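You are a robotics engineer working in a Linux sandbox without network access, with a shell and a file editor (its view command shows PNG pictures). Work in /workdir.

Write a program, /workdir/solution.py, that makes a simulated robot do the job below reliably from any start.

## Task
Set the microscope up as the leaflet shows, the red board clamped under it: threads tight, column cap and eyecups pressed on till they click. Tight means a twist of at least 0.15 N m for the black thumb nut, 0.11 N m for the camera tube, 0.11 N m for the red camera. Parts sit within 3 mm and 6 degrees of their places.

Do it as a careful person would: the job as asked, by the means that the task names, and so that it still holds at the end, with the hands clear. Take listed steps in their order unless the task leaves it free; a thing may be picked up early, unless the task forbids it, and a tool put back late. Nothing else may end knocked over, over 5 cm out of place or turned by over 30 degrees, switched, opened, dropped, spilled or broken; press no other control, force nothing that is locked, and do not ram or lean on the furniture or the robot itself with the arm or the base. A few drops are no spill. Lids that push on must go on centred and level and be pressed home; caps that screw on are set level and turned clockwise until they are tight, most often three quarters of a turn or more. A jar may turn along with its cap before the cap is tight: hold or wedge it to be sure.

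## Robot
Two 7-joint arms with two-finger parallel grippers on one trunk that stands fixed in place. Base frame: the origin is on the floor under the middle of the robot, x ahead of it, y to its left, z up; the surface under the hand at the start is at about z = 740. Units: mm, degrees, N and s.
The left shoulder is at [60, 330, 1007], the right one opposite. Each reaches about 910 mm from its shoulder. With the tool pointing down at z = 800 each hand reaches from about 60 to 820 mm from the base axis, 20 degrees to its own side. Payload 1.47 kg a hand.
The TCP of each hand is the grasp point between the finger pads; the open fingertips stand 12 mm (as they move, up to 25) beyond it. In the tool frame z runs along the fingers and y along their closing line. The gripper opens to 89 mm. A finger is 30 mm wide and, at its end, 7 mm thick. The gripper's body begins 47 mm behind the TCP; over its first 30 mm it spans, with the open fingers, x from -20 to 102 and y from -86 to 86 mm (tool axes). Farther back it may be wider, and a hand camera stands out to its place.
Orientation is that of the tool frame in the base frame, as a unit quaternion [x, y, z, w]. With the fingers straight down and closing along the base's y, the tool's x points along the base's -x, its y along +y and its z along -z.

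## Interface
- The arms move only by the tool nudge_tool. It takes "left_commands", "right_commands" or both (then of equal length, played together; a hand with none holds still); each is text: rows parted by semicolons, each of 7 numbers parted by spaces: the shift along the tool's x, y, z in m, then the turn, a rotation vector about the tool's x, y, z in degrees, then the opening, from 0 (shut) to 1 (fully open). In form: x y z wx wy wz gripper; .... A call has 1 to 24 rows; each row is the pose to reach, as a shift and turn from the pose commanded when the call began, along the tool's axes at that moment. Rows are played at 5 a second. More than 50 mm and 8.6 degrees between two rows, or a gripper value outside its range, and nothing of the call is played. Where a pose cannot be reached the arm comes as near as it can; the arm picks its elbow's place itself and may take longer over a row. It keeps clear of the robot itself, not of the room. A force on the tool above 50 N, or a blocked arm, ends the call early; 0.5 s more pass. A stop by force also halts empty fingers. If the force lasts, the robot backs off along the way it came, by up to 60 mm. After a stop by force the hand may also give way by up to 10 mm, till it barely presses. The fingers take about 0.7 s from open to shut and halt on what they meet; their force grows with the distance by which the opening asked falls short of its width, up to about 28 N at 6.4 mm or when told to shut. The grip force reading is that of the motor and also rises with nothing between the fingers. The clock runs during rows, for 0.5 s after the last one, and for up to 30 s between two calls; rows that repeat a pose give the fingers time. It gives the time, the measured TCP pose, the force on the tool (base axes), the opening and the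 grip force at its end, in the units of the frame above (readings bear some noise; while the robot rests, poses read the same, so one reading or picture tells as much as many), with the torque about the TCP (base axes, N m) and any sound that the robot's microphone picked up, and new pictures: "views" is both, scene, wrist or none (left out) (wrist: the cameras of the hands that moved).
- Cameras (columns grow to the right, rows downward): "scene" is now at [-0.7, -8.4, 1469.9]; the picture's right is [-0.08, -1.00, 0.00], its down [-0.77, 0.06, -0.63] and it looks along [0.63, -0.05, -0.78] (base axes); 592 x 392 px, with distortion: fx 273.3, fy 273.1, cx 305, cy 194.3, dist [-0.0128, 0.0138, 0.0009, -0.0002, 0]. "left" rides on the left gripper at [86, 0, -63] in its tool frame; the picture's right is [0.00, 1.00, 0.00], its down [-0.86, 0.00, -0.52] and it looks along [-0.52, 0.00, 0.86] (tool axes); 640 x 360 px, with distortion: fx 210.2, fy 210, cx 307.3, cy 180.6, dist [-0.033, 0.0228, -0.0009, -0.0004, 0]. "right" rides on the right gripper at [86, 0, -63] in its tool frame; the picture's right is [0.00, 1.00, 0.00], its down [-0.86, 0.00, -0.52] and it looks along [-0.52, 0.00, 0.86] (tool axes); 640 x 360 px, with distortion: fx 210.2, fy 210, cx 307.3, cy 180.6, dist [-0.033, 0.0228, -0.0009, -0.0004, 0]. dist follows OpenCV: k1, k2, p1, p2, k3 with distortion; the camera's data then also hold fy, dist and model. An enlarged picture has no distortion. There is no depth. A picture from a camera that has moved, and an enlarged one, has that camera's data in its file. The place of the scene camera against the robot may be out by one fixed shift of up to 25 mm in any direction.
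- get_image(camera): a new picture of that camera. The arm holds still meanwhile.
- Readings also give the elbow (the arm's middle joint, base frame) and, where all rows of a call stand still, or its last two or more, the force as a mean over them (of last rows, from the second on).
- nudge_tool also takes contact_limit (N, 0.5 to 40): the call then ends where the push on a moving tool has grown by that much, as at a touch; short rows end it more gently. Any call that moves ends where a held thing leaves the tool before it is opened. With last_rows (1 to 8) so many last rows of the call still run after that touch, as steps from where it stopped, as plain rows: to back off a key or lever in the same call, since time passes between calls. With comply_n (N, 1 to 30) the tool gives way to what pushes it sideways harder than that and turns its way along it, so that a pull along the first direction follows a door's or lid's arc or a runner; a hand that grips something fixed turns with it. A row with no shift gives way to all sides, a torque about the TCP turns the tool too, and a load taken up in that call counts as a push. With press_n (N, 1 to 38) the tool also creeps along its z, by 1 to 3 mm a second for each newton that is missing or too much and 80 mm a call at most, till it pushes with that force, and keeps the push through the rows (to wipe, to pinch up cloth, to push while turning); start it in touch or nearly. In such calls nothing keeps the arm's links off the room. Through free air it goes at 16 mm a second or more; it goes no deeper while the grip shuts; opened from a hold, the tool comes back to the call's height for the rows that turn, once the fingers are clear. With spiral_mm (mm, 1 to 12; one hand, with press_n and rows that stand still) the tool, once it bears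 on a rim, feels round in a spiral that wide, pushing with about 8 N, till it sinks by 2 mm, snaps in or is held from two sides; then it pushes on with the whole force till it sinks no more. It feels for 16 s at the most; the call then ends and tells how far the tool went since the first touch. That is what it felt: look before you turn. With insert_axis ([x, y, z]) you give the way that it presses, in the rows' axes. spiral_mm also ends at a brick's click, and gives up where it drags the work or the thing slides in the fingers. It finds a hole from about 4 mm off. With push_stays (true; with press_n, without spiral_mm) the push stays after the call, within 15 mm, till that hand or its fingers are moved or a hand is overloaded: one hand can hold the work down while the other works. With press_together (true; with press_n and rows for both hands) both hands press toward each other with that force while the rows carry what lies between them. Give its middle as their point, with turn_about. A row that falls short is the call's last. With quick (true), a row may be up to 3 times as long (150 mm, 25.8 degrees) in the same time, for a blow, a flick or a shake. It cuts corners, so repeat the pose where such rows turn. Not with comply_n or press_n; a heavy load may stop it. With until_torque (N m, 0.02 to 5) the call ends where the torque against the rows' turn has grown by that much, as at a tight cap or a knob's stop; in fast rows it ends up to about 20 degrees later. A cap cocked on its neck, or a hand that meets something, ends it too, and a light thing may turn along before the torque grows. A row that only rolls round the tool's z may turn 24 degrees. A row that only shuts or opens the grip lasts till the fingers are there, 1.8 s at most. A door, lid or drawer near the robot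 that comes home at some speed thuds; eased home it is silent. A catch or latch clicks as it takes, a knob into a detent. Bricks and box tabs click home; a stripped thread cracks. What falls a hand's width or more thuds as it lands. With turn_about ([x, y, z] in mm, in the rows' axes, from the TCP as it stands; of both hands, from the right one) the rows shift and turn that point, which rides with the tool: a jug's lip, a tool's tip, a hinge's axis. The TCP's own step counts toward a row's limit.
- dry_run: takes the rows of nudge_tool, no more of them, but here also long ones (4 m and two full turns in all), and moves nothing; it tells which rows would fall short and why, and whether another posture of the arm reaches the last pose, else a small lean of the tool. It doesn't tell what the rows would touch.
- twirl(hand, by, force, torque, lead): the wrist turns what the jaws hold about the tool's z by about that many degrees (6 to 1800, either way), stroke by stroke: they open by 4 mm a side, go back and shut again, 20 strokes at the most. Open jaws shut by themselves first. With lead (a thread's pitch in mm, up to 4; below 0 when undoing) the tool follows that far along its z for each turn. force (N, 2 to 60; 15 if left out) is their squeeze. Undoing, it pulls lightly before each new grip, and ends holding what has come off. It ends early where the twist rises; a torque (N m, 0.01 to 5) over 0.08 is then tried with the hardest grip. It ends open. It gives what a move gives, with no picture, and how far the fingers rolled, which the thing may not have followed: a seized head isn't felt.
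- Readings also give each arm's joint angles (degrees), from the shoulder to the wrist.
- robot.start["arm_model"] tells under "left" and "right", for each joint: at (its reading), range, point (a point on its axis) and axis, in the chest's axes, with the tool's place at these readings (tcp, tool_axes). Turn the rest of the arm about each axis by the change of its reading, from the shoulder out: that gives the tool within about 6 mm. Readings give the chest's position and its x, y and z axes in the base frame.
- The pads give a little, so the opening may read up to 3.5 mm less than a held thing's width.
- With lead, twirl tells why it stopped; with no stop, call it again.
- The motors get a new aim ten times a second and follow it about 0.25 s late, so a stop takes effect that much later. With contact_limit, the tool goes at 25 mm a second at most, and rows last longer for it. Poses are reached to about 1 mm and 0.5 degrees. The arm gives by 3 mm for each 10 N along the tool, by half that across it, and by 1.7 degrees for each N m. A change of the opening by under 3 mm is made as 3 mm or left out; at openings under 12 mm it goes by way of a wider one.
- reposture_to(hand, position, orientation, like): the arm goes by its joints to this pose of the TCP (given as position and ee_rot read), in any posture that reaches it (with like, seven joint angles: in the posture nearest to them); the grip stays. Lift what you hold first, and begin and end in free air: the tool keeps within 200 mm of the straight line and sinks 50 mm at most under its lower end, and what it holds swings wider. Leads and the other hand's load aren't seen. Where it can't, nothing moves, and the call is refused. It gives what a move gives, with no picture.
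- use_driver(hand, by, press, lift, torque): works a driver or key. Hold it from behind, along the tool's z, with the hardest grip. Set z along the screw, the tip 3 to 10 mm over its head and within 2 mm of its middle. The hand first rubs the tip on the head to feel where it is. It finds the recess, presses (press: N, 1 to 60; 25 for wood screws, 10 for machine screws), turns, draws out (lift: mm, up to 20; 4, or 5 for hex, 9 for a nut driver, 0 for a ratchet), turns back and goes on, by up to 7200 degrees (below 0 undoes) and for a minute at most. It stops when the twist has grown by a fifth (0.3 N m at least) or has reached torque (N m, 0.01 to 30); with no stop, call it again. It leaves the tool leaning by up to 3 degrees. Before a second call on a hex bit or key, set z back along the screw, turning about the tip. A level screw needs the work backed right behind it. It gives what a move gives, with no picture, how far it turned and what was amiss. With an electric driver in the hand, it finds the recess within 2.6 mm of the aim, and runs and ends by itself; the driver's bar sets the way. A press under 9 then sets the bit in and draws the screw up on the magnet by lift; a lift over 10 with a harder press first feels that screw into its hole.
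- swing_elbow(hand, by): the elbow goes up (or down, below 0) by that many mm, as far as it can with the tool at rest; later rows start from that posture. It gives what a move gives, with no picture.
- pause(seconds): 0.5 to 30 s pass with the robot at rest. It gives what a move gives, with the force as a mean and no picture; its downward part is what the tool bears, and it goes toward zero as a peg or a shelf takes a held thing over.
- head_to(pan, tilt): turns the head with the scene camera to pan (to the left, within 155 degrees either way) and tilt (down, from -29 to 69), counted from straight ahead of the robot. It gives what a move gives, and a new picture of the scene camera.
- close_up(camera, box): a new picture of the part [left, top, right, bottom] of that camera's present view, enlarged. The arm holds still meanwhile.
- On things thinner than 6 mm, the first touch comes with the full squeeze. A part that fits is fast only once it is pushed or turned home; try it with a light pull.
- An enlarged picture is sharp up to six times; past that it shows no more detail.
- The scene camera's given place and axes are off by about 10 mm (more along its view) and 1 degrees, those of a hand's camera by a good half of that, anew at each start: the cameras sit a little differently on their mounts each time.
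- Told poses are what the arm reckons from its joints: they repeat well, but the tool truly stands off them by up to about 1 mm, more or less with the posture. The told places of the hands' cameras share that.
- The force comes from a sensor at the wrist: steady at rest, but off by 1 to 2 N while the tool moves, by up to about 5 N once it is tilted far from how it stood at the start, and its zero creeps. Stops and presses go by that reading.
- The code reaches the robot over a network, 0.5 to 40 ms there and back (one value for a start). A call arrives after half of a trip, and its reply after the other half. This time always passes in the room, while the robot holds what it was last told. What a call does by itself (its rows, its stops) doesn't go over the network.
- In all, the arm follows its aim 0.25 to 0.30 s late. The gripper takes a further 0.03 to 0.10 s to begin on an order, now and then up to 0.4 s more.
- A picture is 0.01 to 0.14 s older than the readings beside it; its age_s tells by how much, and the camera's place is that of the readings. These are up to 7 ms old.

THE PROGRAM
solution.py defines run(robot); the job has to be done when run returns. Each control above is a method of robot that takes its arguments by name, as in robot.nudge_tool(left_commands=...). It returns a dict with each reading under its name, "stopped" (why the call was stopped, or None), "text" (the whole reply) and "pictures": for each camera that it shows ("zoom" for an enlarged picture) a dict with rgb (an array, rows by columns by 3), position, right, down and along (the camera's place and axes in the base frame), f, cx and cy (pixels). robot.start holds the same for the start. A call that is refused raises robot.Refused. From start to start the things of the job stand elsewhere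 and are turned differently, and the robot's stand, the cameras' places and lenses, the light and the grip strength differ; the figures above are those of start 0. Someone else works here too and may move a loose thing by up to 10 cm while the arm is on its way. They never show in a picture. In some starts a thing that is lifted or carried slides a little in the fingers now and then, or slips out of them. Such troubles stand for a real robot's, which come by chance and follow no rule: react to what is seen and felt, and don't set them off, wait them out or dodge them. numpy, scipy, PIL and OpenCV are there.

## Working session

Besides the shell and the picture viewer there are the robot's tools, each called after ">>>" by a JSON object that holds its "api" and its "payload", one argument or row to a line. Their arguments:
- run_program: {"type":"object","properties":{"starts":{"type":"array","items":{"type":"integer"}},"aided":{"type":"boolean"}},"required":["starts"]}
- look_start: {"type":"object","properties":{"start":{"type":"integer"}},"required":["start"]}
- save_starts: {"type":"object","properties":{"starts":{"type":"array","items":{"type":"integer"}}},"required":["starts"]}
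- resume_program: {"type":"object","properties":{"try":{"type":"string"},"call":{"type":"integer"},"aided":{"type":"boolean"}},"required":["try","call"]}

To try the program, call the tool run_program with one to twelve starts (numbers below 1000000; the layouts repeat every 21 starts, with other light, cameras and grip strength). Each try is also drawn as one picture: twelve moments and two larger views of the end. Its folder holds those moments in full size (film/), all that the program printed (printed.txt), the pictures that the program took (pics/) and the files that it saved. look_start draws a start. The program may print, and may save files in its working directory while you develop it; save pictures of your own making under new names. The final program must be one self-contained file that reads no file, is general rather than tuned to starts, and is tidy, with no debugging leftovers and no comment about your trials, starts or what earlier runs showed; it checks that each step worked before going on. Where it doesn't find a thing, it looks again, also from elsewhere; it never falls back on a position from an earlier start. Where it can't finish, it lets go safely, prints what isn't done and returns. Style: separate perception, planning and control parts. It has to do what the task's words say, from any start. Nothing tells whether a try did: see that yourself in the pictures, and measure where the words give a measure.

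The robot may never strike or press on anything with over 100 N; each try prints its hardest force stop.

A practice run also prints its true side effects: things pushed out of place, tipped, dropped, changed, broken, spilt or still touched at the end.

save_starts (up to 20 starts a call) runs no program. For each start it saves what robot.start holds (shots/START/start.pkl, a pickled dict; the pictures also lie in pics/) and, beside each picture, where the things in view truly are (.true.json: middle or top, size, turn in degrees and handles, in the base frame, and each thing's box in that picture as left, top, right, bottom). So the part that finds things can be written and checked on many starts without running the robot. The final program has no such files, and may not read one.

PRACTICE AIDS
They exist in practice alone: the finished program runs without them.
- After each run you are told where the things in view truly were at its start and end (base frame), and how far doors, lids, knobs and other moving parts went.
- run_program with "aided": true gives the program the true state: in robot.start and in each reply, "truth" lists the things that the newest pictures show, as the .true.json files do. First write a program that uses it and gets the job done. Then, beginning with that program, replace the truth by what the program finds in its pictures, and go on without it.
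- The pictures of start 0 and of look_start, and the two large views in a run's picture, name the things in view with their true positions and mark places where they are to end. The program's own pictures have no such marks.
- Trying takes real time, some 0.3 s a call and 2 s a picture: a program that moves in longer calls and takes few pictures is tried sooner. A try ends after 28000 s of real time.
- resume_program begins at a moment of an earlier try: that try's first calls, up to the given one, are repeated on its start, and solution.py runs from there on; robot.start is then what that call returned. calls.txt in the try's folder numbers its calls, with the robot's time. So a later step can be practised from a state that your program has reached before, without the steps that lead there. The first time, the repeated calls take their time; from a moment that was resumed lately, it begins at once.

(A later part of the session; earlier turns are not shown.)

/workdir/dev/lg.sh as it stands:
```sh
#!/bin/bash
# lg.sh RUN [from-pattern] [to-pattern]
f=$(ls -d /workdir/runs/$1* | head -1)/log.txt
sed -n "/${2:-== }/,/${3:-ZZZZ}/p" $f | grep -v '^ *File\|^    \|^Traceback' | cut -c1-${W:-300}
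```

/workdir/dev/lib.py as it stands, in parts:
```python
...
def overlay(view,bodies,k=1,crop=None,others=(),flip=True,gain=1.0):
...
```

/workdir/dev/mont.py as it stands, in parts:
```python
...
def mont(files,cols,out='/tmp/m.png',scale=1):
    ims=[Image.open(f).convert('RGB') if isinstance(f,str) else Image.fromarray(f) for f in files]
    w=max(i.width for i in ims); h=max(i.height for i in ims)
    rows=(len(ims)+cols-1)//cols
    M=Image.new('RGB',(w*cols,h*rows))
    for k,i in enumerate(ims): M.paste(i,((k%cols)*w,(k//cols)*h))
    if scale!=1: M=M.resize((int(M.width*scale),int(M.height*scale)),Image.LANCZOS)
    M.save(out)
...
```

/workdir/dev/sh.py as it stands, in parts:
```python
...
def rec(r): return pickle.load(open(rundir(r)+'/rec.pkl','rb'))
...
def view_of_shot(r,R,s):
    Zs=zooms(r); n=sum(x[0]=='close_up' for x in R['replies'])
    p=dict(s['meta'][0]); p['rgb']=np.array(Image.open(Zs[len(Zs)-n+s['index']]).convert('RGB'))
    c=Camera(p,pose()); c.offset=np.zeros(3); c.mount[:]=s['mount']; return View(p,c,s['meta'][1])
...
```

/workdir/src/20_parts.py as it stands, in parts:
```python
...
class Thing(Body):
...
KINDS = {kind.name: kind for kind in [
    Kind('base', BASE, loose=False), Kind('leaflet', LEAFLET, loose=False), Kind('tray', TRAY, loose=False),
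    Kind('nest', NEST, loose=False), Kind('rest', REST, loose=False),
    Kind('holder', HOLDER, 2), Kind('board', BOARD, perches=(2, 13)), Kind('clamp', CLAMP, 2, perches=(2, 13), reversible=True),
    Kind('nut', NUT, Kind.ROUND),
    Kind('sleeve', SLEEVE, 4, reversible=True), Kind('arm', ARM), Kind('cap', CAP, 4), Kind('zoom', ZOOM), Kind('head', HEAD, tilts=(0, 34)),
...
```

```bash
cd /workdir/dev; cat > lc.sh <<'E'
#!/bin/bash
# condensed log: drops free moves
W=${W:-230} ./lg.sh "$1" "$2" "$3" | grep -v "repos\|mounts\|survey [0-9]" | awk '/^  #/ && !/[{|]/ && !/ [lr]1 / {next} {print}' | sed "s/{'contact_limit': \([0-9]*\)}/c\1/; s/stopped in row \([0-9]*\) ([a-z]* hand):/row\1/; s/ nudge//; s/ shot / s/" | cut -c1-${W:-230}
E
chmod +x lc.sh; ./lc.sh 017_start9 "== sleeve" "== left eyecup" | grep -v "^ refit"
```

```text
== sleeve  call 36  real 174s
 plan 0.5s left w38 g27/2.2 (481,135,741 l24 r145 o52)>(700,60,769 l27 r27 o45)
  #42 t89 l10 p(489.3 132.0 845.4) F(-1.8 -0.2 1.5) T(-0.07 -0.30 -0.11) w52.0 g0 c6 
  #43 t90 l1 p(489.1 132.2 844.9) F(-2.0 -0.1 1.5) T(-0.10 -0.32 -0.12) w38.0 g28  
 held True (0.8 -0.1 0.6 0.1 -0.7 -0.0) q(0.88) s14
 stand True base (601.7 59.7 740.0 0.0 -0.0 0.2) q(0.73) s16
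  #50 t107 l20 p(686.1 60.6 969.4) F(4.6 -0.9 -3.4) T(-0.01 -0.09 0.03) w38.0 g27 c5 row11 TOUCH
 lower left 93.7
  #51 t120 l3 p(686.3 60.9 890.7) F(8.1 -1.7 -2.8) T(0.03 0.00 0.04) w38.0 g28 {'press_n': 10, 'spiral_mm': 4} 
  #52 t121 l1 p(686.3 60.9 890.3) F(6.1 -1.0 -2.6) T(-0.03 -0.01 0.02) w38.0 g28  
  #53 t122 l1 p(686.2 60.8 880.2) F(6.5 -1.1 -2.6) T(-0.03 0.02 -0.05) w38.0 g27  
  #54 t124 l6 p(686.2 60.7 875.0) F(2.1 -0.3 -0.7) T(-0.06 -0.02 0.01) w38.0 g28 c5 row6 TOUCH
 lower left -0.7
  #55 t124 l1 p(686.2 60.7 875.0) F(6.2 -1.6 -3.5) T(-0.37 -0.08 -0.12) w38.0 g27  
  #56 t126 l1 p(685.7 60.6 875.3) F(1.0 -0.1 -1.7) T(0.03 0.04 0.00) w45.2 g0  
 placed sleeve True (-0.6 0.3 0.1 0.1 0.6 0.1) q(0.72) s17
 check felt (1.3 0.4 -0.7 -0.1 -0.4 0.0) seen (0.7 0.7 -0.6 -0.0 0.2 0.2) q(0.72) s17
== arm  call 60  real 236s
 plan 0.1s left w52 g21/0.9 (801,504,744 l20 r182 o66)>(698,60,879 l22 r206 o59)
  #66 t144 l10 p(792.7 508.5 797.8) F(0.7 0.1 -1.2) T(-0.02 0.07 -0.01) w66.0 g0 c6 
  #67 t146 l1 p(793.0 509.5 798.4) F(0.5 -0.1 -0.8) T(-0.03 0.37 -0.06) w52.0 g28  
 held True (-0.1 -0.2 1.2 -0.2 -0.6 -0.0) q(0.58) s20
 stand True base (600.1 59.3 740.0 0.0 0.0 0.0) q(0.74) s22
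  #73 t157 l20 p(688.5 59.8 994.2) F(2.5 1.6 -5.7) T(0.11 -0.12 -0.02) w52.0 g28 c5 row10 TOUCH
 lower left 60.0
  #74 t170 l3 p(689.2 60.1 933.2) F(0.3 0.5 -3.9) T(0.03 -0.03 0.00) w52.0 g28 {'press_n': 10, 'spiral_mm': 4} the left tool went since the first touch: [0.2, 0.0, -0.2] | row3 it sank and bears agai
  #75 t171 l1 p(689.2 60.1 933.3) F(-0.1 0.2 -6.1) T(0.03 0.00 0.01) w52.0 g27  
  #76 t171 l1 p(689.1 59.9 939.2) F(0.7 -0.2 -6.2) T(0.03 0.01 -0.03) w52.0 g28  
  #77 t173 l6 p(689.2 60.0 933.2) F(-1.1 0.6 -2.2) T(0.09 0.10 0.01) w52.0 g28 c5 
 lower left -1.0
  #78 t174 l1 p(689.1 60.1 933.2) F(3.3 -0.7 -3.8) T(-0.11 0.05 -0.04) w52.0 g28  
  #79 t176 l1 p(689.2 60.0 933.4) F(0.6 -0.1 -1.4) T(0.02 0.02 0.01) w58.8 g0  
 placed arm True (-1.0 -0.6 -0.4 -0.2 0.4 0.0) q(0.55) s23
 check felt (1.7 1.3 -1.0 0.2 -0.1 1.1) seen (0.7 0.7 -1.4 -0.0 0.3 1.2) q(0.55) s23
== cap  call 83  real 288s
 plan 0.6s left w34 g14/1.0 (450,-109,745 l12 r97 o48)>(697,59,944 l14 r205 o41)
  #89 t198 l10 p(449.1 -103.0 772.0) F(0.8 -0.4 0.5) T(0.08 0.14 -0.02) w48.8 g0 c6 
  #90 t199 l1 p(449.2 -103.0 772.1) F(0.6 -0.3 0.4) T(0.06 0.14 -0.02) w34.0 g27  
 held True (0.6 -0.0 0.1 0.1 -0.1 -0.1) q(0.55) s26
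 stand True base (600.0 59.0 740.1 0.0 0.0 0.1) q(0.51) s28
  #97 t212 l13 p(690.9 60.2 979.7) F(1.6 -0.4 -0.4) T(0.06 0.10 0.01) w34.0 g28 c5 row10 TOUCH
 lower left 6.1
  #98 t216 l15 p(692.4 60.6 967.7) F(-9.2 2.9 34.8) T(0.24 0.11 0.09) w34.0 g28 {'press_n': 35} heard: snap
  #99 t217 l1 p(692.4 60.6 967.7) F(5.9 -1.4 21.1) T(0.16 -0.09 0.08) w34.0 g28  
  #100 t218 l1 p(692.3 60.6 967.5) F(0.5 -0.2 -0.9) T(0.04 0.05 0.01) w41.2 g0  
 placed cap True (-2.5 0.1 0.4 0.1 1.5 0.0) q(0.48) s29
 check felt (2.9 1.5 -5.7 -0.1 -1.7 -0.1) seen (0.4 1.6 -5.4 -0.0 -0.2 -0.0) q(0.48) s29
== zoom  call 104  real 331s
 plan 62.4s left w65 g42/6.7 (868,114,740 l42 r175 o79)>(464,125,740 l42 r79 o79)
  #110 t269 l10 p(858.0 115.1 845.6) F(1.4 -0.4 -2.8) T(-0.05 -0.08 -0.02) w79.6 g0 c6 
  #111 t271 l1 p(858.2 115.6 845.8) F(1.3 0.2 -2.7) T(-0.10 -0.09 -0.01) w65.2 g28  
 held True (0.2 -0.0 1.8 -0.0 -0.3 0.1) q(0.64) s32
  #117 t287 l9 p(466.6 133.7 846.3) F(1.1 0.1 -1.9) T(0.18 0.11 -0.11) w65.2 g28 c5 row9 TOUCH
 lower left -0.7
  #118 t288 l1 p(466.6 133.6 846.3) F(1.1 -0.3 1.0) T(0.14 0.12 -0.13) w78.8 g0  
 plan 0.5s left w46 g0/0.0 (464,125,740 l0 r56 o60)>(600,57,861 l0 r117 o53)
  #127 t303 l10 p(465.2 125.5 851.2) F(0.3 -0.2 0.3) T(0.02 0.05 0.01) w59.6 g0 c6 
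  #128 t305 l1 p(465.1 125.4 851.2) F(0.4 0.0 0.5) T(-0.02 0.03 0.02) w46.0 g28  
 held True (-0.6 -0.1 0.3 -0.1 0.1 0.0) q(0.60) s35
 stand True base (600.8 61.4 740.0 0.0 -0.0 0.2) q(0.37) s37
 placed arm True (-0.1 -0.9 0.0 0.1 -0.0 -0.7) q(0.49) s38
  #134 t317 l20 p(602.6 59.7 973.3) F(0.4 -0.3 -1.3) T(0.02 -0.03 0.00) w46.0 g27 c5 row20 TOUCH
 lower left 0.7
  #135 t318 l1 p(601.8 59.8 973.3) F(1.1 -0.2 -4.0) T(0.03 -0.04 0.01) w46.0 g28  
  #136 t319 l1 p(601.9 59.8 973.5) F(0.2 -0.2 0.6) T(0.02 0.05 0.01) w52.4 g0  
 placed zoom True (0.6 -0.9 -1.3 -0.6 -0.6 0.2) q(0.65) s39
 check felt (-0.0 0.0 0.7 0.0 -0.0 -0.0) seen (0.6 -0.9 -0.6 -0.6 -0.6 0.2) q(0.65) s39
== head  call 140  real 466s
 plan 3.2s left w54 g15/0.6 (761,261,740 l15 r66 o68)>(448,0,740 l15 r46 o68)
  #146 t341 l10 p(752.9 250.0 787.4) F(0.0 -0.3 -0.3) T(0.06 0.02 0.01) w68.4 g0 c6 
  #147 t343 l1 p(752.8 249.8 787.2) F(-0.4 -0.4 -0.3) T(0.05 -0.02 0.01) w54.0 g27  
  #150 t353 l1 p(435.4 -0.4 827.1) F(0.8 -0.5 -4.7) T(0.07 0.21 0.02) w54.0 g28  
 held True (0.2 -0.1 -0.5 -0.2 0.1 0.1) q(0.49 0.31 0.14) s42
  #153 t357 l9 p(435.4 -0.4 787.4) F(1.2 -0.4 -3.8) T(0.04 0.16 0.01) w54.0 g28 c5 row9 TOUCH
 lower left 0.6
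  #154 t358 l1 p(435.4 -0.4 787.4) F(1.0 -0.2 -0.9) T(0.02 0.13 0.02) w68.4 g0  
 plan 0.1s left w54 g7/0.3 (448,0,740 l7 r38 o68)>(601,60,948 l8 r208 o61)
  #163 t375 l10 p(438.3 -1.2 787.4) F(0.1 0.0 0.9) T(0.00 0.01 -0.01) w68.4 g0 c6 
  #164 t376 l1 p(438.4 -0.7 788.2) F(-0.1 0.3 1.3) T(-0.03 0.00 0.03) w54.0 g28  
 held True (0.1 -0.1 -0.4 -0.0 0.4 -0.1) q(0.59) s45
 stand True base (600.1 60.2 740.0 -0.0 0.0 0.1) q(0.47) s47
 placed zoom True (0.3 0.2 -0.0 0.1 -0.5 0.1) q(0.51) s48
  #171 t393 l20 p(608.5 59.0 1012.4) F(-0.8 0.4 -2.8) T(0.07 0.15 0.01) w54.0 g27 c5 row10 TOUCH
 lower left 15.4
  #172 t397 l3 p(608.1 59.5 996.0) F(0.2 0.2 -2.9) T(-0.01 0.00 0.01) w54.0 g27 {'press_n': 10, 'spiral_mm': 4} the left tool went since the first touch: [-0.8, 0.9, -16.8] | row3 it sank and bears a
  #173 t398 l1 p(608.1 59.5 996.0) F(-0.2 0.2 -3.0) T(0.00 0.02 0.01) w54.0 g28  
  #174 t399 l1 p(608.0 59.9 1002.1) F(0.7 -0.1 -4.2) T(0.01 0.06 0.00) w54.0 g28  
  #175 t401 l6 p(608.5 59.6 995.8) F(-0.5 0.4 -1.3) T(0.04 0.06 0.00) w54.0 g27 c5 
 lower left -1.1
  #176 t402 l1 p(608.0 59.6 995.7) F(1.3 -0.3 -0.9) T(0.05 -0.02 0.01) w54.0 g28  
  #177 t402 l1 p(608.1 59.3 995.1) F(0.5 -0.3 -0.1) T(0.04 0.10 0.00) w60.4 g0  
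 placed head True (-1.4 0.0 0.3 0.2 0.9 0.0) q(0.45) s49
 check felt (-1.8 0.4 -1.2 0.3 0.0 -0.4) seen (-3.2 0.5 -0.9 0.5 0.9 -0.3) q(0.45) s49
== left eyepiece  call 181  real 544s
 plan 1.2s left w30 g0/0.4 (505,427,740 l0 r76 o44)>(560,90,1012 l29 r229 o37)
  #187 t422 l10 p(504.5 428.1 790.9) F(0.6 -0.4 0.4) T(0.07 0.12 -0.01) w43.6 g0 c6 
  #188 t424 l1 p(504.5 428.1 791.0) F(0.6 -0.4 0.3) T(0.05 0.12 -0.01) w29.2 g28  
 held True (0.2 -0.0 0.4 0.0 -0.5 0.0) q(0.63) s52
 stand True base (599.8 60.0 740.0 -0.0 -0.0 -0.0) q(0.47) s54
 placed head True (0.2 -0.1 -0.0 -0.2 -0.3 0.2) q(0.50) s55
  #195 t439 l20 p(534.5 89.0 1056.7) F(0.7 0.0 -2.3) T(0.01 -0.03 0.01) w29.2 g28 c5 row20 TOUCH
 lower left -0.2
  #196 t440 l1 p(534.5 89.0 1056.7) F(0.3 0.0 -2.4) T(0.02 -0.03 0.01) w29.2 g28  
  #197 t441 l1 p(534.5 89.0 1056.7) F(0.8 -0.2 -2.3) T(0.02 -0.04 0.01) w37.2 g0  
 placed eyepiece True (-1.7 -0.1 0.2 -0.6 0.2 0.1) q(0.62) s56
 check felt (0.5 -0.6 -0.2 0.1 0.0 0.0) seen (-1.2 -0.8 0.0 -0.5 0.2 -0.0) q(0.62) s56
== right eyepiece  call 201  real 577s
 plan 3.0s left w30 g0/0.4 (638,314,740 l0 r186 o44)>(560,28,1012 l30 r236 o37)
  #207 t460 l10 p(637.1 313.4 790.8) F(0.5 -0.1 0.3) T(0.02 0.09 0.00) w43.6 g0 c6 
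  #208 t461 l1 p(637.1 313.4 790.8) F(0.6 0.0 0.3) T(0.00 0.10 -0.01) w29.6 g28  
 held True (0.7 -0.1 0.4 -0.1 -0.4 -0.0) q(0.63) s59
 stand True base (600.2 59.8 740.0 -0.0 0.0 -0.1) q(0.43) s61
 placed head True (-0.2 -0.0 -0.0 0.1 -0.0 0.1) q(0.48) s62
  #214 t475 l20 p(535.7 27.1 1056.1) F(0.9 0.0 -2.2) T(0.02 0.01 0.00) w29.6 g28 c5 row20 TOUCH
 lower left -0.7
  #215 t476 l1 p(535.7 27.0 1056.1) F(0.8 0.1 -2.3) T(0.03 0.02 0.01) w29.6 g28  
  #216 t477 l1 p(535.7 27.0 1056.1) F(1.1 -0.1 -2.2) T(0.02 0.00 0.01) w37.6 g0  
 placed eyepiece True (-1.2 -0.1 0.5 -0.3 0.1 0.1) q(0.63) s63
 check felt (0.6 -0.1 -0.7 0.1 -0.0 -0.0) seen (-0.7 -0.2 -0.1 -0.2 0.1 -0.0) q(0.63) s63
== left eyecup  call 220  real 613s
```

```bash
cd /workdir/dev; ./lc.sh 017_start9 "== left eyecup" "TROUBLE"; ./lc.sh 017_start0 "== left eyecup" "TROUBLE"; ./lc.sh 017_start0 "== tube" "== left lamp" | grep -v "^ refit" | cut -c1-170 | awk '/ [lr]1 / && /g0/ {next} {print}' | head -90
```

```text
== left eyecup  call 220  real 613s
 plan 0.9s right w35 g7/0.6 (761,-227,740 l7 r171 o49)>(538,89,1048 l22 r61 o42)
 refit eyecup True (760.8 -225.7 747.0) tilt 0.0 d (-1.2 2.0 0.0) a0.0 q(0.68 0.67) s64
 refit eyecup True (759.9 -226.2 747.0) tilt 0.0 d (-0.9 -0.5 0.0) a0.0 q(0.49 0.29 0.40 0.46 0.25 0.32 0.41 0.48 0.67) s65
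  #226 t500 r10 p(757.0 -226.8 768.9) F(0.0 0.3 0.4) T(-0.04 0.02 -0.02) w48.8 g0 c6 
  #227 t501 r1 p(757.0 -226.7 769.3) F(-0.2 0.2 1.2) T(-0.04 0.00 -0.02) w17.2 g28  
 !! TROUBLE the fingers did not get hold of it
== left eyecup  call 232  real 506s
 plan 2.6s right w35 g0/0.0 (455,-113,740 l0 r131 o49)>(541,-54,1048 l29 r204 o42)
 refit eyecup True (455.3 -112.8 747.0) tilt 0.0 d (0.2 0.8 -0.0) a0.0 q(0.71 0.68) s73
 refit eyecup True (455.2 -113.2 747.0) tilt 0.0 d (-0.1 -0.4 0.0) a0.0 q(0.64 0.72) s74
  #238 t473 r10 p(455.3 -112.7 767.7) F(0.3 -0.1 -0.1) T(0.01 0.03 0.00) w48.7 g0 c6 stops so far: 1, the hardest at 50 N
  #239 t475 r1 p(455.3 -112.7 768.1) F(0.0 -0.1 1.1) T(0.01 0.02 0.01) w16.8 g28  stops so far: 1, the hardest at 50 N
 !! TROUBLE the fingers did not get hold of it
== tube  call 411  real 806s
 plan 2.0s right w29 g105/3.5 (775,-353,754 l15 r23 o43)>(465,19,754 l15 r134 o43)
  #417 t793 r10 p(793.8 -362.0 769.5) F(0.2 -0.3 0.0) T(0.04 0.02 0.01) w42.8 g0 c6 stops so far: 1, the hardest at 50 N
  #418 t794 r1 p(793.8 -361.9 769.7) F(0.2 -0.3 -0.1) T(0.02 0.04 0.00) w29.6 g28  stops so far: 1, the hardest at 50 N
 held True (1.2 -0.0 -1.8 -0.0 -1.9 -0.1) q(0.54) s149
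  #424 t811 r9 p(465.7 0.7 769.7) F(0.5 -0.5 -0.2) T(0.07 0.04 -0.01) w29.6 g28 c5 stops so far: 1, the hardest at 50 N | row8 TOUCH
 lower left 2.4
 plan 0.3s right w29 g34/2.7 (465,19,754 l54 r105 o43)>(617,-86,1010 l35 r-7 o36)
  #434 t828 r10 p(466.3 -13.5 772.4) F(0.1 -0.1 0.5) T(-0.07 -0.01 0.02) w43.3 g0 c6 stops so far: 1, the hardest at 50 N
  #435 t830 r1 p(466.2 -13.6 772.4) F(-0.1 -0.1 0.5) T(-0.07 0.00 0.02) w28.8 g28  stops so far: 1, the hardest at 50 N
 held True (-1.7 -0.0 -0.5 0.0 2.2 -0.0) q(0.57) s152
 stand True base (606.1 -87.2 740.0 -0.0 -0.0 -1.3) q(0.24) s154
 placed head True (0.7 0.0 0.1 0.1 -0.2 0.2) q(0.22) s155
  #442 t847 r13 p(603.2 -97.0 1048.1) F(1.1 0.7 0.9) T(0.01 0.02 0.03) w28.8 g28 c5 stops so far: 1, the hardest at 50 N | row6 TOUCH
 lower left 7.5
  #443 t851 r11 p(610.9 -72.1 1048.8) F(0.3 -0.2 -1.3) T(-0.03 -0.01 -0.01) w28.8 g28 {'until_torque': 0.07} stops so far: 1, the hardest at 50 N
  #446 t856 r1 p(601.9 -97.4 1048.5) F(-1.1 1.2 0.5) T(-0.02 0.04 0.07) w29.2 g28  stops so far: 1, the hardest at 50 N
  #447 t859 r11 p(609.9 -72.5 1046.7) F(-3.4 -1.3 -3.0) T(0.01 0.07 0.00) w29.2 g28 {'until_torque': 0.07} stops so far: 1, the hardest at 50 N
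  #450 t865 r1 p(602.6 -97.2 1048.7) F(-1.0 1.4 0.2) T(-0.01 -0.01 0.06) w29.2 g28  stops so far: 1, the hardest at 50 N
  #451 t868 r11 p(609.8 -72.8 1047.6) F(-2.8 -1.1 -2.1) T(0.04 0.02 -0.01) w29.2 g28 {'until_torque': 0.07} stops so far: 1, the hardest at 50 N
  #454 t872 r1 p(602.0 -97.3 1048.1) F(-0.8 1.1 0.4) T(0.01 0.02 0.05) w29.2 g28  stops so far: 1, the hardest at 50 N
  #455 t875 r11 p(609.9 -72.4 1046.7) F(-2.9 -1.2 -3.1) T(-0.02 0.06 -0.05) w29.2 g28 {'until_torque': 0.07} stops so far: 1, the hardest at 50 N
  #458 t881 r1 p(602.1 -97.3 1047.9) F(-0.8 1.3 0.7) T(-0.06 0.03 0.04) w29.2 g28  stops so far: 1, the hardest at 50 N
  #459 t884 r11 p(609.6 -72.9 1046.8) F(-3.2 -0.9 -1.8) T(-0.11 0.01 -0.03) w29.2 g28 {'until_torque': 0.07} stops so far: 1, the hardest at 50 N
  #462 t889 r1 p(602.4 -97.2 1047.2) F(-0.5 1.0 0.7) T(-0.07 0.02 0.03) w29.2 g28  stops so far: 1, the hardest at 50 N
  #463 t890 r11 p(602.2 -95.7 1047.3) F(-3.0 -0.3 2.4) T(-0.48 0.05 -0.13) w29.2 g27 {'until_torque': 0.07} stops so far: 1, the hardest at 50 N | row3 the torque grew by
  #464 t893 r11 p(609.6 -71.7 1046.1) F(-2.9 -2.5 -0.6) T(-0.09 0.09 -0.05) w29.2 g28 {'until_torque': 0.07} stops so far: 1, the hardest at 50 N
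  #467 t898 r1 p(602.3 -96.1 1046.1) F(-0.7 1.1 0.4) T(-0.04 -0.01 0.04) w29.2 g28  stops so far: 1, the hardest at 50 N
  #468 t901 r11 p(609.6 -72.1 1045.1) F(-2.8 -2.3 -3.8) T(-0.15 0.06 -0.02) w29.2 g27 {'until_torque': 0.07} stops so far: 1, the hardest at 50 N
  #471 t906 r1 p(602.8 -96.0 1046.1) F(-0.4 0.4 0.2) T(-0.02 -0.02 0.04) w29.2 g27  stops so far: 1, the hardest at 50 N
  #472 t910 r11 p(609.4 -72.1 1044.9) F(-2.1 -3.0 -2.5) T(-0.15 0.15 -0.03) w29.2 g28 {'until_torque': 0.07} stops so far: 1, the hardest at 50 N
  #475 t915 r1 p(602.6 -95.9 1046.1) F(-0.7 0.7 0.3) T(-0.06 0.00 0.03) w29.2 g28  stops so far: 1, the hardest at 50 N
  #476 t918 r11 p(610.0 -71.4 1044.9) F(-2.7 -1.5 -2.0) T(-0.10 0.00 -0.02) w29.2 g28 {'until_torque': 0.07} stops so far: 1, the hardest at 50 N
  #479 t923 r1 p(601.4 -96.4 1044.4) F(-0.4 0.4 0.1) T(-0.07 0.00 0.01) w29.2 g28  stops so far: 1, the hardest at 50 N
  #480 t926 r11 p(609.4 -71.2 1043.5) F(-3.1 -1.2 -2.1) T(-0.13 0.08 -0.06) w29.2 g28 {'until_torque': 0.07} stops so far: 1, the hardest at 50 N
  #483 t932 r1 p(602.6 -96.0 1045.0) F(-0.1 0.5 0.2) T(-0.05 0.00 0.04) w29.2 g28  stops so far: 1, the hardest at 50 N
  #484 t934 r11 p(609.7 -71.6 1044.0) F(-1.1 -2.2 -0.7) T(-0.10 -0.04 -0.02) w29.2 g28 {'until_torque': 0.07} stops so far: 1, the hardest at 50 N
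  #487 t939 r1 p(602.4 -96.0 1044.3) F(-0.4 0.8 0.2) T(-0.06 0.00 0.04) w29.2 g28  stops so far: 1, the hardest at 50 N
  #488 t942 r11 p(609.8 -71.6 1043.1) F(-2.4 -2.0 -1.7) T(-0.17 0.01 -0.02) w29.2 g28 {'until_torque': 0.07} stops so far: 1, the hardest at 50 N
  #491 t947 r1 p(602.2 -96.0 1044.5) F(-0.2 0.0 0.1) T(-0.07 0.00 0.00) w29.2 g28  stops so far: 1, the hardest at 50 N
  #492 t950 r11 p(607.2 -72.8 1043.5) F(-1.0 -0.7 -0.8) T(-0.01 -0.01 -0.17) w29.2 g28 {'until_torque': 0.07} stops so far: 1, the hardest at 50 N | row11 the torque grew
  #493 t951 r1 p(609.1 -71.7 1043.7) F(-2.1 -1.2 -0.6) T(-0.08 -0.07 -0.01) w29.2 g28 {'until_torque': 0.07} stops so far: 1, the hardest at 50 N | row1 the torque grew b
  #494 t952 r1 p(609.4 -71.3 1043.9) F(-2.7 -1.7 -2.8) T(-0.17 0.01 0.12) w29.2 g28  stops so far: 1, the hardest at 50 N
 placed tube True (-2.8 -0.9 -0.3 -0.7 -0.1 -0.2) q(0.30) s156
 check felt (0.4 -0.6 7.9 -0.1 0.1 -0.0) seen (-2.4 -1.5 7.6 -0.8 -0.0 0.0) q(0.30) s156
== camera  call 499  real 1182s
 plan 0.1s right w46 g14/0.6 (745,-552,740 l14 r215 o60)>(617,-89,1053 l15 r141 o69)
  #506 t975 r10 p(743.0 -549.0 776.4) F(0.1 0.2 -0.6) T(-0.06 -0.01 0.00) w60.1 g0 c6 stops so far: 1, the hardest at 50 N
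  #507 t976 r1 p(742.9 -549.2 776.4) F(-0.1 0.2 -0.4) T(-0.05 -0.04 0.00) w46.0 g28  stops so far: 1, the hardest at 50 N
  #510 t985 r1 p(615.6 -91.7 1121.1) F(-0.3 0.1 -1.3) T(-0.03 -0.05 -0.01) w46.0 g27  stops so far: 1, the hardest at 50 N
 held True (0.4 -0.1 -0.5 0.1 -0.5 -0.1) q(0.92) s159
 stand True base (603.2 -85.7 740.0 0.0 -0.0 -1.6) q(0.37) s161
 placed tube False (0.3 -0.3 -0.0 -0.1 -0.0 0.1) q(0.17) s162
  #514 t990 r13 p(613.1 -90.8 1087.8) F(2.0 0.5 2.5) T(-0.06 -0.13 -0.02) w46.0 g28 c5 stops so far: 1, the hardest at 50 N
 lower left -1.2
  #515 t994 r11 p(612.7 -86.1 1084.5) F(-0.4 2.7 -4.6) T(0.36 -0.03 0.03) w46.0 g28 {'until_torque': 0.07} stops so far: 1, the hardest at 50 N
  #518 t1000 r1 p(613.3 -90.8 1086.1) F(1.1 0.3 2.3) T(-0.04 0.07 0.01) w46.0 g27  stops so far: 1, the hardest at 50 N
  #519 t1005 r11 p(612.8 -86.0 1085.1) F(0.2 2.9 -0.6) T(0.26 -0.03 0.02) w46.0 g28 {'until_torque': 0.07} stops so far: 1, the hardest at 50 N
  #522 t1010 r1 p(613.5 -90.8 1085.5) F(0.3 0.1 -0.2) T(-0.01 -0.01 0.00) w46.0 g28  stops so far: 1, the hardest at 50 N
  #523 t1012 r11 p(612.8 -89.9 1085.1) F(0.6 -1.1 -0.6) T(-0.04 -0.15 -0.03) w46.0 g28 {'until_torque': 0.07} stops so far: 1, the hardest at 50 N | row5 the torque grew 
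  #524 t1015 r9 p(612.3 -86.2 1084.9) F(-1.7 2.7 -5.7) T(0.34 0.12 0.03) w46.0 g28 {'until_torque': 0.07} stops so far: 1, the hardest at 50 N
  #527 t1021 r1 p(613.8 -90.5 1086.4) F(2.4 -0.2 1.8) T(0.00 -0.06 0.03) w46.0 g28  stops so far: 1, the hardest at 50 N
  #528 t1024 r11 p(612.4 -86.3 1085.8) F(1.9 2.2 -0.6) T(0.22 -0.12 0.03) w46.0 g28 {'until_torque': 0.07} stops so far: 1, the hardest at 50 N
  #531 t1030 r1 p(613.3 -91.0 1086.1) F(0.3 0.3 -0.5) T(-0.04 -0.01 0.00) w46.0 g28  stops so far: 1, the hardest at 50 N
  #532 t1033 r11 p(612.1 -86.0 1085.2) F(0.0 2.7 -0.5) T(0.33 0.00 0.04) w46.0 g28 {'until_torque': 0.07} stops so far: 1, the hardest at 50 N
  #535 t1039 r1 p(613.4 -90.9 1086.1) F(1.9 0.5 0.4) T(-0.08 -0.16 -0.01) w46.0 g28  stops so far: 1, the hardest at 50 N
  #536 t1043 r11 p(611.9 -86.9 1085.2) F(1.0 1.1 -0.4) T(-0.08 -0.05 -0.03) w46.0 g27 {'until_torque': 0.07} stops so far: 1, the hardest at 50 N | row11 the torque grew 
  #537 t1044 r2 p(612.1 -86.4 1085.1) F(0.6 2.1 -0.5) T(0.14 -0.04 0.02) w46.0 g28 {'until_torque': 0.07} stops so far: 1, the hardest at 50 N
  #540 t1050 r1 p(612.9 -91.1 1085.9) F(1.1 0.3 2.3) T(-0.05 0.06 0.01) w46.0 g28  stops so far: 1, the hardest at 50 N
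  #541 t1054 r11 p(611.7 -86.2 1085.2) F(0.6 2.9 -0.7) T(0.30 0.00 0.02) w46.0 g28 {'until_torque': 0.07} stops so far: 1, the hardest at 50 N
  #544 t1059 r1 p(612.9 -90.9 1085.7) F(1.5 0.1 0.3) T(-0.04 -0.08 0.00) w46.0 g28  stops so far: 1, the hardest at 50 N
  #545 t1061 r11 p(612.3 -90.0 1085.0) F(0.8 0.6 -0.5) T(-0.03 -0.13 -0.03) w46.0 g29 {'until_torque': 0.07} stops so far: 1, the hardest at 50 N | row5 the torque grew b
  #546 t1062 r8 p(612.2 -88.3 1084.8) F(0.6 0.3 -0.3) T(-0.07 -0.03 -0.03) w46.0 g28 {'until_torque': 0.07} stops so far: 1, the hardest at 50 N | row4 the torque grew by
  #547 t1064 r6 p(612.5 -86.9 1084.6) F(0.3 1.0 -0.6) T(0.03 0.01 -0.03) w46.0 g28 {'until_torque': 0.07} stops so far: 1, the hardest at 50 N | row5 the torque grew by t
  #548 t1065 r2 p(611.7 -86.1 1084.8) F(0.4 2.5 -0.8) T(0.28 -0.05 0.01) w46.0 g27 {'until_torque': 0.07} stops so far: 1, the hardest at 50 N
  #551 t1071 r1 p(612.9 -90.9 1085.4) F(0.9 0.1 2.0) T(-0.04 0.02 0.01) w46.0 g28  stops so far: 1, the hardest at 50 N
  #552 t1074 r11 p(611.8 -86.2 1084.5) F(0.7 3.0 -0.6) T(0.29 -0.04 0.04) w46.0 g28 {'until_torque': 0.07} stops so far: 1, the hardest at 50 N
  #555 t1080 r1 p(612.9 -90.9 1085.0) F(0.8 -1.2 2.2) T(-0.11 0.03 0.01) w46.0 g28  stops so far: 1, the hardest at 50 N
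  #556 t1083 r11 p(611.5 -85.9 1084.6) F(1.1 3.2 -0.8) T(0.26 -0.01 0.02) w46.0 g28 {'until_torque': 0.07} stops so far: 1, the hardest at 50 N
  #559 t1089 r1 p(612.7 -90.8 1084.9) F(0.7 0.4 -0.4) T(-0.06 -0.01 0.00) w46.0 g28  stops so far: 1, the hardest at 50 N
  #560 t1091 r11 p(611.6 -88.1 1083.9) F(0.9 0.5 -0.6) T(-0.02 0.03 -0.04) w46.0 g28 {'until_torque': 0.07} stops so far: 1, the hardest at 50 N | row8 the torque grew by
  #561 t1093 r5 p(612.0 -86.4 1083.8) F(0.4 0.9 -0.8) T(0.02 0.01 -0.04) w46.0 g28 {'until_torque': 0.07} stops so far: 1, the hardest at 50 N | row5 the torque grew by t
  #562 t1094 r1 p(611.6 -86.0 1084.0) F(-0.2 2.3 -0.8) T(0.22 0.09 -0.01) w46.0 g27 {'until_torque': 0.07} stops so far: 1, the hardest at 50 N
  #565 t1099 r1 p(612.9 -91.0 1084.4) F(1.4 0.7 2.1) T(-0.09 0.00 0.00) w46.0 g28  stops so far: 1, the hardest at 50 N
  #566 t1103 r11 p(611.3 -86.6 1084.3) F(0.3 1.6 -0.4) T(0.00 0.06 -0.13) w46.0 g28 {'until_torque': 0.07} stops so far: 1, the hardest at 50 N | row11 the torque grew by
  #567 t1104 r1 p(611.6 -86.1 1084.2) F(0.5 1.2 -0.6) T(0.02 -0.02 -0.08) w46.0 g28 {'until_torque': 0.07} stops so far: 1, the hardest at 50 N | row1 the torque grew by 
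  #568 t1105 r1 p(611.8 -86.6 1084.1) F(0.3 1.7 -0.8) T(-0.02 -0.01 -0.09) w46.0 g28 {'until_torque': 0.07} stops so far: 1, the hardest at 50 N | row1 the torque grew by
  #569 t1106 r1 p(612.3 -86.7 1083.6) F(0.1 0.7 -0.7) T(-0.03 0.04 -0.04) w46.0 g28 {'until_torque': 0.07} stops so far: 1, the hardest at 50 N | row1 the torque grew by 
  #572 t1112 r1 p(613.2 -90.3 1085.2) F(1.5 -0.1 2.1) T(0.08 -0.02 0.03) w46.4 g28  stops so far: 1, the hardest at 50 N
  #573 t1112 r11 p(613.3 -90.0 1085.2) F(1.5 1.3 -0.1) T(-0.10 -0.06 -0.19) w46.0 g28 {'until_torque': 0.07} stops so far: 1, the hardest at 50 N | row2 the torque grew b
```

```bash
cd /workdir/dev; export OMP_NUM_THREADS=1 OPENBLAS_NUM_THREADS=1; sed -i 's/| sed "s/| sed "s\/stops so far: [0-9]*, the hardest at [0-9]* N\/\/; s/' lc.sh; W=170 ./lc.sh 017_start1 "== sleeve" "== arm"; for s in 0 1; do grep -B3 -m1 "stops so far" ../runs/017_start$s/log.txt | cut -c1-260; done; W=150 ./lc.sh 017_start8 "== sleeve" "TROUBLE"; W=150 ./lc.sh 017_start9 "== sleeve" "held" | grep refit;  W=150 ./lc.sh 017_start0 "== sleeve" "held" | grep "refit\|plan"
```

```text
== sleeve  call 36  real 140s
 plan 0.1s left w38 g42/1.7 (895,180,740 l42 r166 o52)>(698,-39,768 l41 r218 o45)
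 refit sleeve True (893.8 180.1 795.0) tilt 0.0 d (-1.3 -0.5 -0.0) a0.3 q(0.83 0.72) s12
 refit sleeve True (893.9 180.7 795.0) tilt 0.0 d (0.1 0.6 0.0) a0.0 q(0.54 0.44) s13
  #42 t92 l10 p(890.0 182.1 841.9) F(-0.3 0.2 0.4) T(-0.03 -0.01 0.03) w52.0 g0 c6 
  #43 t93 l1 p(890.0 182.2 841.9) F(-0.1 0.5 0.4) T(-0.06 0.01 -0.01) w38.0 g28  
 held True (25.0 0.1 15.2 -0.0 -36.3 0.0) q(0.37 0.40 0.33) s14
 stand True base (601.8 -40.9 740.0 -0.0 -0.0 -0.2) q(0.70) s16
  #49 t104 l20 p(676.5 -41.2 1022.6) F(0.7 0.9 0.6) T(-0.01 -0.05 -0.02) w38.0 g28 c5 row8 TOUCH
 lower left 172.1
  #50 t113 l3 p(712.0 -42.9 972.4) F(3.8 0.5 6.6) T(0.07 0.03 -0.05) w38.0 g28 {'press_n': 10, 'spiral_mm': 4} the left tool went since the first touch: [34.6, -1.7
  #51 t114 l1 p(712.9 -43.4 971.7) F(3.0 0.5 5.2) T(0.07 0.00 0.00) w38.0 g28  
  #53 t118 l6 p(720.9 -37.7 856.5) F(-0.4 0.3 -0.3) T(-0.03 0.09 0.04) w38.0 g28 c5 row1 TOUCH
 lower left 6.0
  #54 t118 l1 p(720.4 -37.5 857.5) F(-0.6 0.3 -0.5) T(-0.03 0.07 0.05) w38.0 g27  
  #55 t120 l1 p(720.5 -37.6 857.8) F(-0.3 0.0 0.5) T(-0.03 0.03 0.05) w45.2 g1  
 placed sleeve True (-0.0 0.2 0.1 2.1 0.4 1.3) q(0.80) s17
 check felt (56.8 2.2 11.2 -1.1 -8.1 -0.0) seen (56.8 2.4 11.3 0.9 -7.7 1.4) q(0.80) s17
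== arm  call 60  real 199s
 lower left 8.9
  #102 t234 nudge r15 p(695.2 -90.0 972.8) F(-4.8 -2.0 34.8) T(-0.07 -0.12 -0.07) w34.0 g28 {'press_n': 35} heard: snap
  #103 t235 nudge r1 p(695.2 -90.0 972.8) F(6.7 0.7 21.9) T(0.04 -0.37 -0.05) w34.0 g27  
  #104 t236 nudge r1 p(692.6 -90.2 967.0) F(-0.3 -0.3 2.2) T(-0.04 0.07 -0.01) w38.0 g1  stops so far: 1, the hardest at 50 N | stopped in row 1 (right hand): the force on the tool passed its limit at 50 N (the readings are from after the stop); the commanded 
  #510 t1001 nudge r24 p(592.1 -346.9 870.8) F(-1.6 0.0 -0.8) T(0.00 -0.26 0.03) w88.8 g0  
  #511 t1002 nudge r1 p(603.9 -340.2 862.5) F(-1.9 -0.1 -0.8) T(0.01 -0.27 0.04) w88.8 g0  
 refit tube True (720.9 -342.2 768.8) tilt 85.9 d (0.1 0.3 8.2) a4.9 q(0.31 0.21 0.16 0.22 0.20 0.19 0.15 0.15 0.31) shot 176
  #513 t1004 nudge r3 p(660.3 -343.7 838.0) F(-1.9 -0.2 -0.8) T(0.02 -0.27 0.05) w42.8 g0  stops so far: 1, the hardest at 50 N | stopped in row 3 (right hand): the force on the tool passed its limit at 50 N (the readings are from after the stop); the commande
== sleeve  call 36  real 135s
 plan 0.6s right w38 g27/2.2 (646,175,740 l28 r156 o52)>(698,-39,769 l28 r209 o45)
 refit sleeve True (652.3 189.5 798.3) tilt 15.6 d (5.9 13.7 3.3) a15.6 q(0.41 0.47 0.43 0.43 0.47 0.46 0.47 0.31 0.41) s12
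 plan 0.6s left w38 g34/1.7 (659,202,745 l37 r161 o52)>(698,-39,769 l35 r217 o45)
 refit sleeve True (665.7 184.0 800.9) tilt 24.0 d (13.4 -5.5 2.6) a14.8 q(0.12 0.18 0.09 0.09 0.27 0.21 0.18 0.18 0.24) s13
 plan 0.1s left w38 g34/1.7 (686,193,750 l20 r62 o52)>(698,-39,769 l35 r217 o45)
 refit sleeve True (662.1 173.5 805.7) tilt 21.6 d (-3.6 -10.5 4.8) a14.6 q(0.09 0.28 0.40 0.28 0.37 0.29 0.24 0.27 0.30) s14
 plan 0.2s left w38 g34/1.7 (681,169,754 l34 r55 o52)>(698,-39,769 l35 r217 o45)
 refit sleeve True (660.8 164.7 804.2) tilt 30.2 d (-1.3 -8.9 -1.5) a13.5 q(0.10 0.25 0.25 0.20 0.18 0.21 0.15 0.06 0.25) s15
 plan 0.3s right w38 g34/1.7 (682,148,756 l42 r156 o52)>(698,-39,769 l35 r210 o45)
 refit sleeve True (664.1 177.8 804.1) tilt 36.1 d (3.3 13.1 -0.0) a15.0 q(0.07 0.22 0.18 0.18 0.14 0.22 0.10 0.15 0.24) s16
 !! TROUBLE no grasp holds up to a close look
 refit sleeve True (483.2 136.0 801.0) tilt 0.0 d (2.5 -3.4 4.6) a11.7 q(0.31 0.20 0.27 0.38 0.40 0.19 0.53 0.42 0.43) s12
 refit sleeve True (480.7 142.8 795.0) tilt 0.0 d (-2.5 6.7 -6.0) a4.0 q(0.56 0.56 0.18 0.61 0.23 0.23 0.21 0.61 0.58) s13
 plan 0.8s right w38 g27/2.2 (465,261,740 l28 r135 o52)>(698,-90,770 l28 r205 o45)
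 refit sleeve True (466.1 269.0 797.5) tilt 8.7 d (0.8 7.9 2.5) a8.8 q(0.41 0.38 0.51 0.46 0.48 0.51 0.39 0.44 0.35) s12
 plan 0.6s right w38 g27/2.2 (466,277,743 l36 r134 o52)>(698,-90,770 l28 r205 o45)
 refit sleeve True (465.6 275.9 798.5) tilt 15.3 d (-0.5 6.9 0.9) a6.6 q(0.10 0.31 0.29 0.10 0.39 0.41 0.36 0.42 0.40) s13
 refit sleeve True (466.8 275.5 798.8) tilt 15.6 d (1.2 -0.4 0.4) a2.0 q(0.26 0.34 0.34 0.30 0.32 0.33 0.20 0.34 0.34) s14
```

```bash
cd /workdir/dev; export OMP_NUM_THREADS=1 OPENBLAS_NUM_THREADS=1; cat > shm.py <<'E'
"""shm.py RUN:shot[r] ... [gN] [cN]: overlays from several runs"""
from sh import *
g=1.5; ims=[]; C=3
for a in sys.argv[1:]:
    if a[0]=='g': g=float(a[1:]); continue
    if a[0]=='c': C=int(a[1:]); continue
    r,k=a.split(':'); R=rec(r)
    for k in k.split(','):
        s=R['shots'][int(k.rstrip('r'))]; v=view_of_shot(r,R,s); T=[Thing(KINDS[n],f) for n,f in s['things']]; O=[Thing(KINDS[n],f) for n,f in s['others']]
        im=overlay(v,[] if k[-1]=='r' else T,others=O,gain=g); im=cv2.resize(im,(560,315),interpolation=cv2.INTER_AREA); cv2.putText(im,'%s %s %s'%(r,k,s['tag']),(4,14),0,.5,(255,255,0),1); ims.append(im)
mont(ims,min(len(ims),C))
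E
python3 shm.py 017_start1:13,14 017_start8:12,13 017_start0:12,14 017_start9:13,14 017_start0:15 
```

```text
(no output)
```

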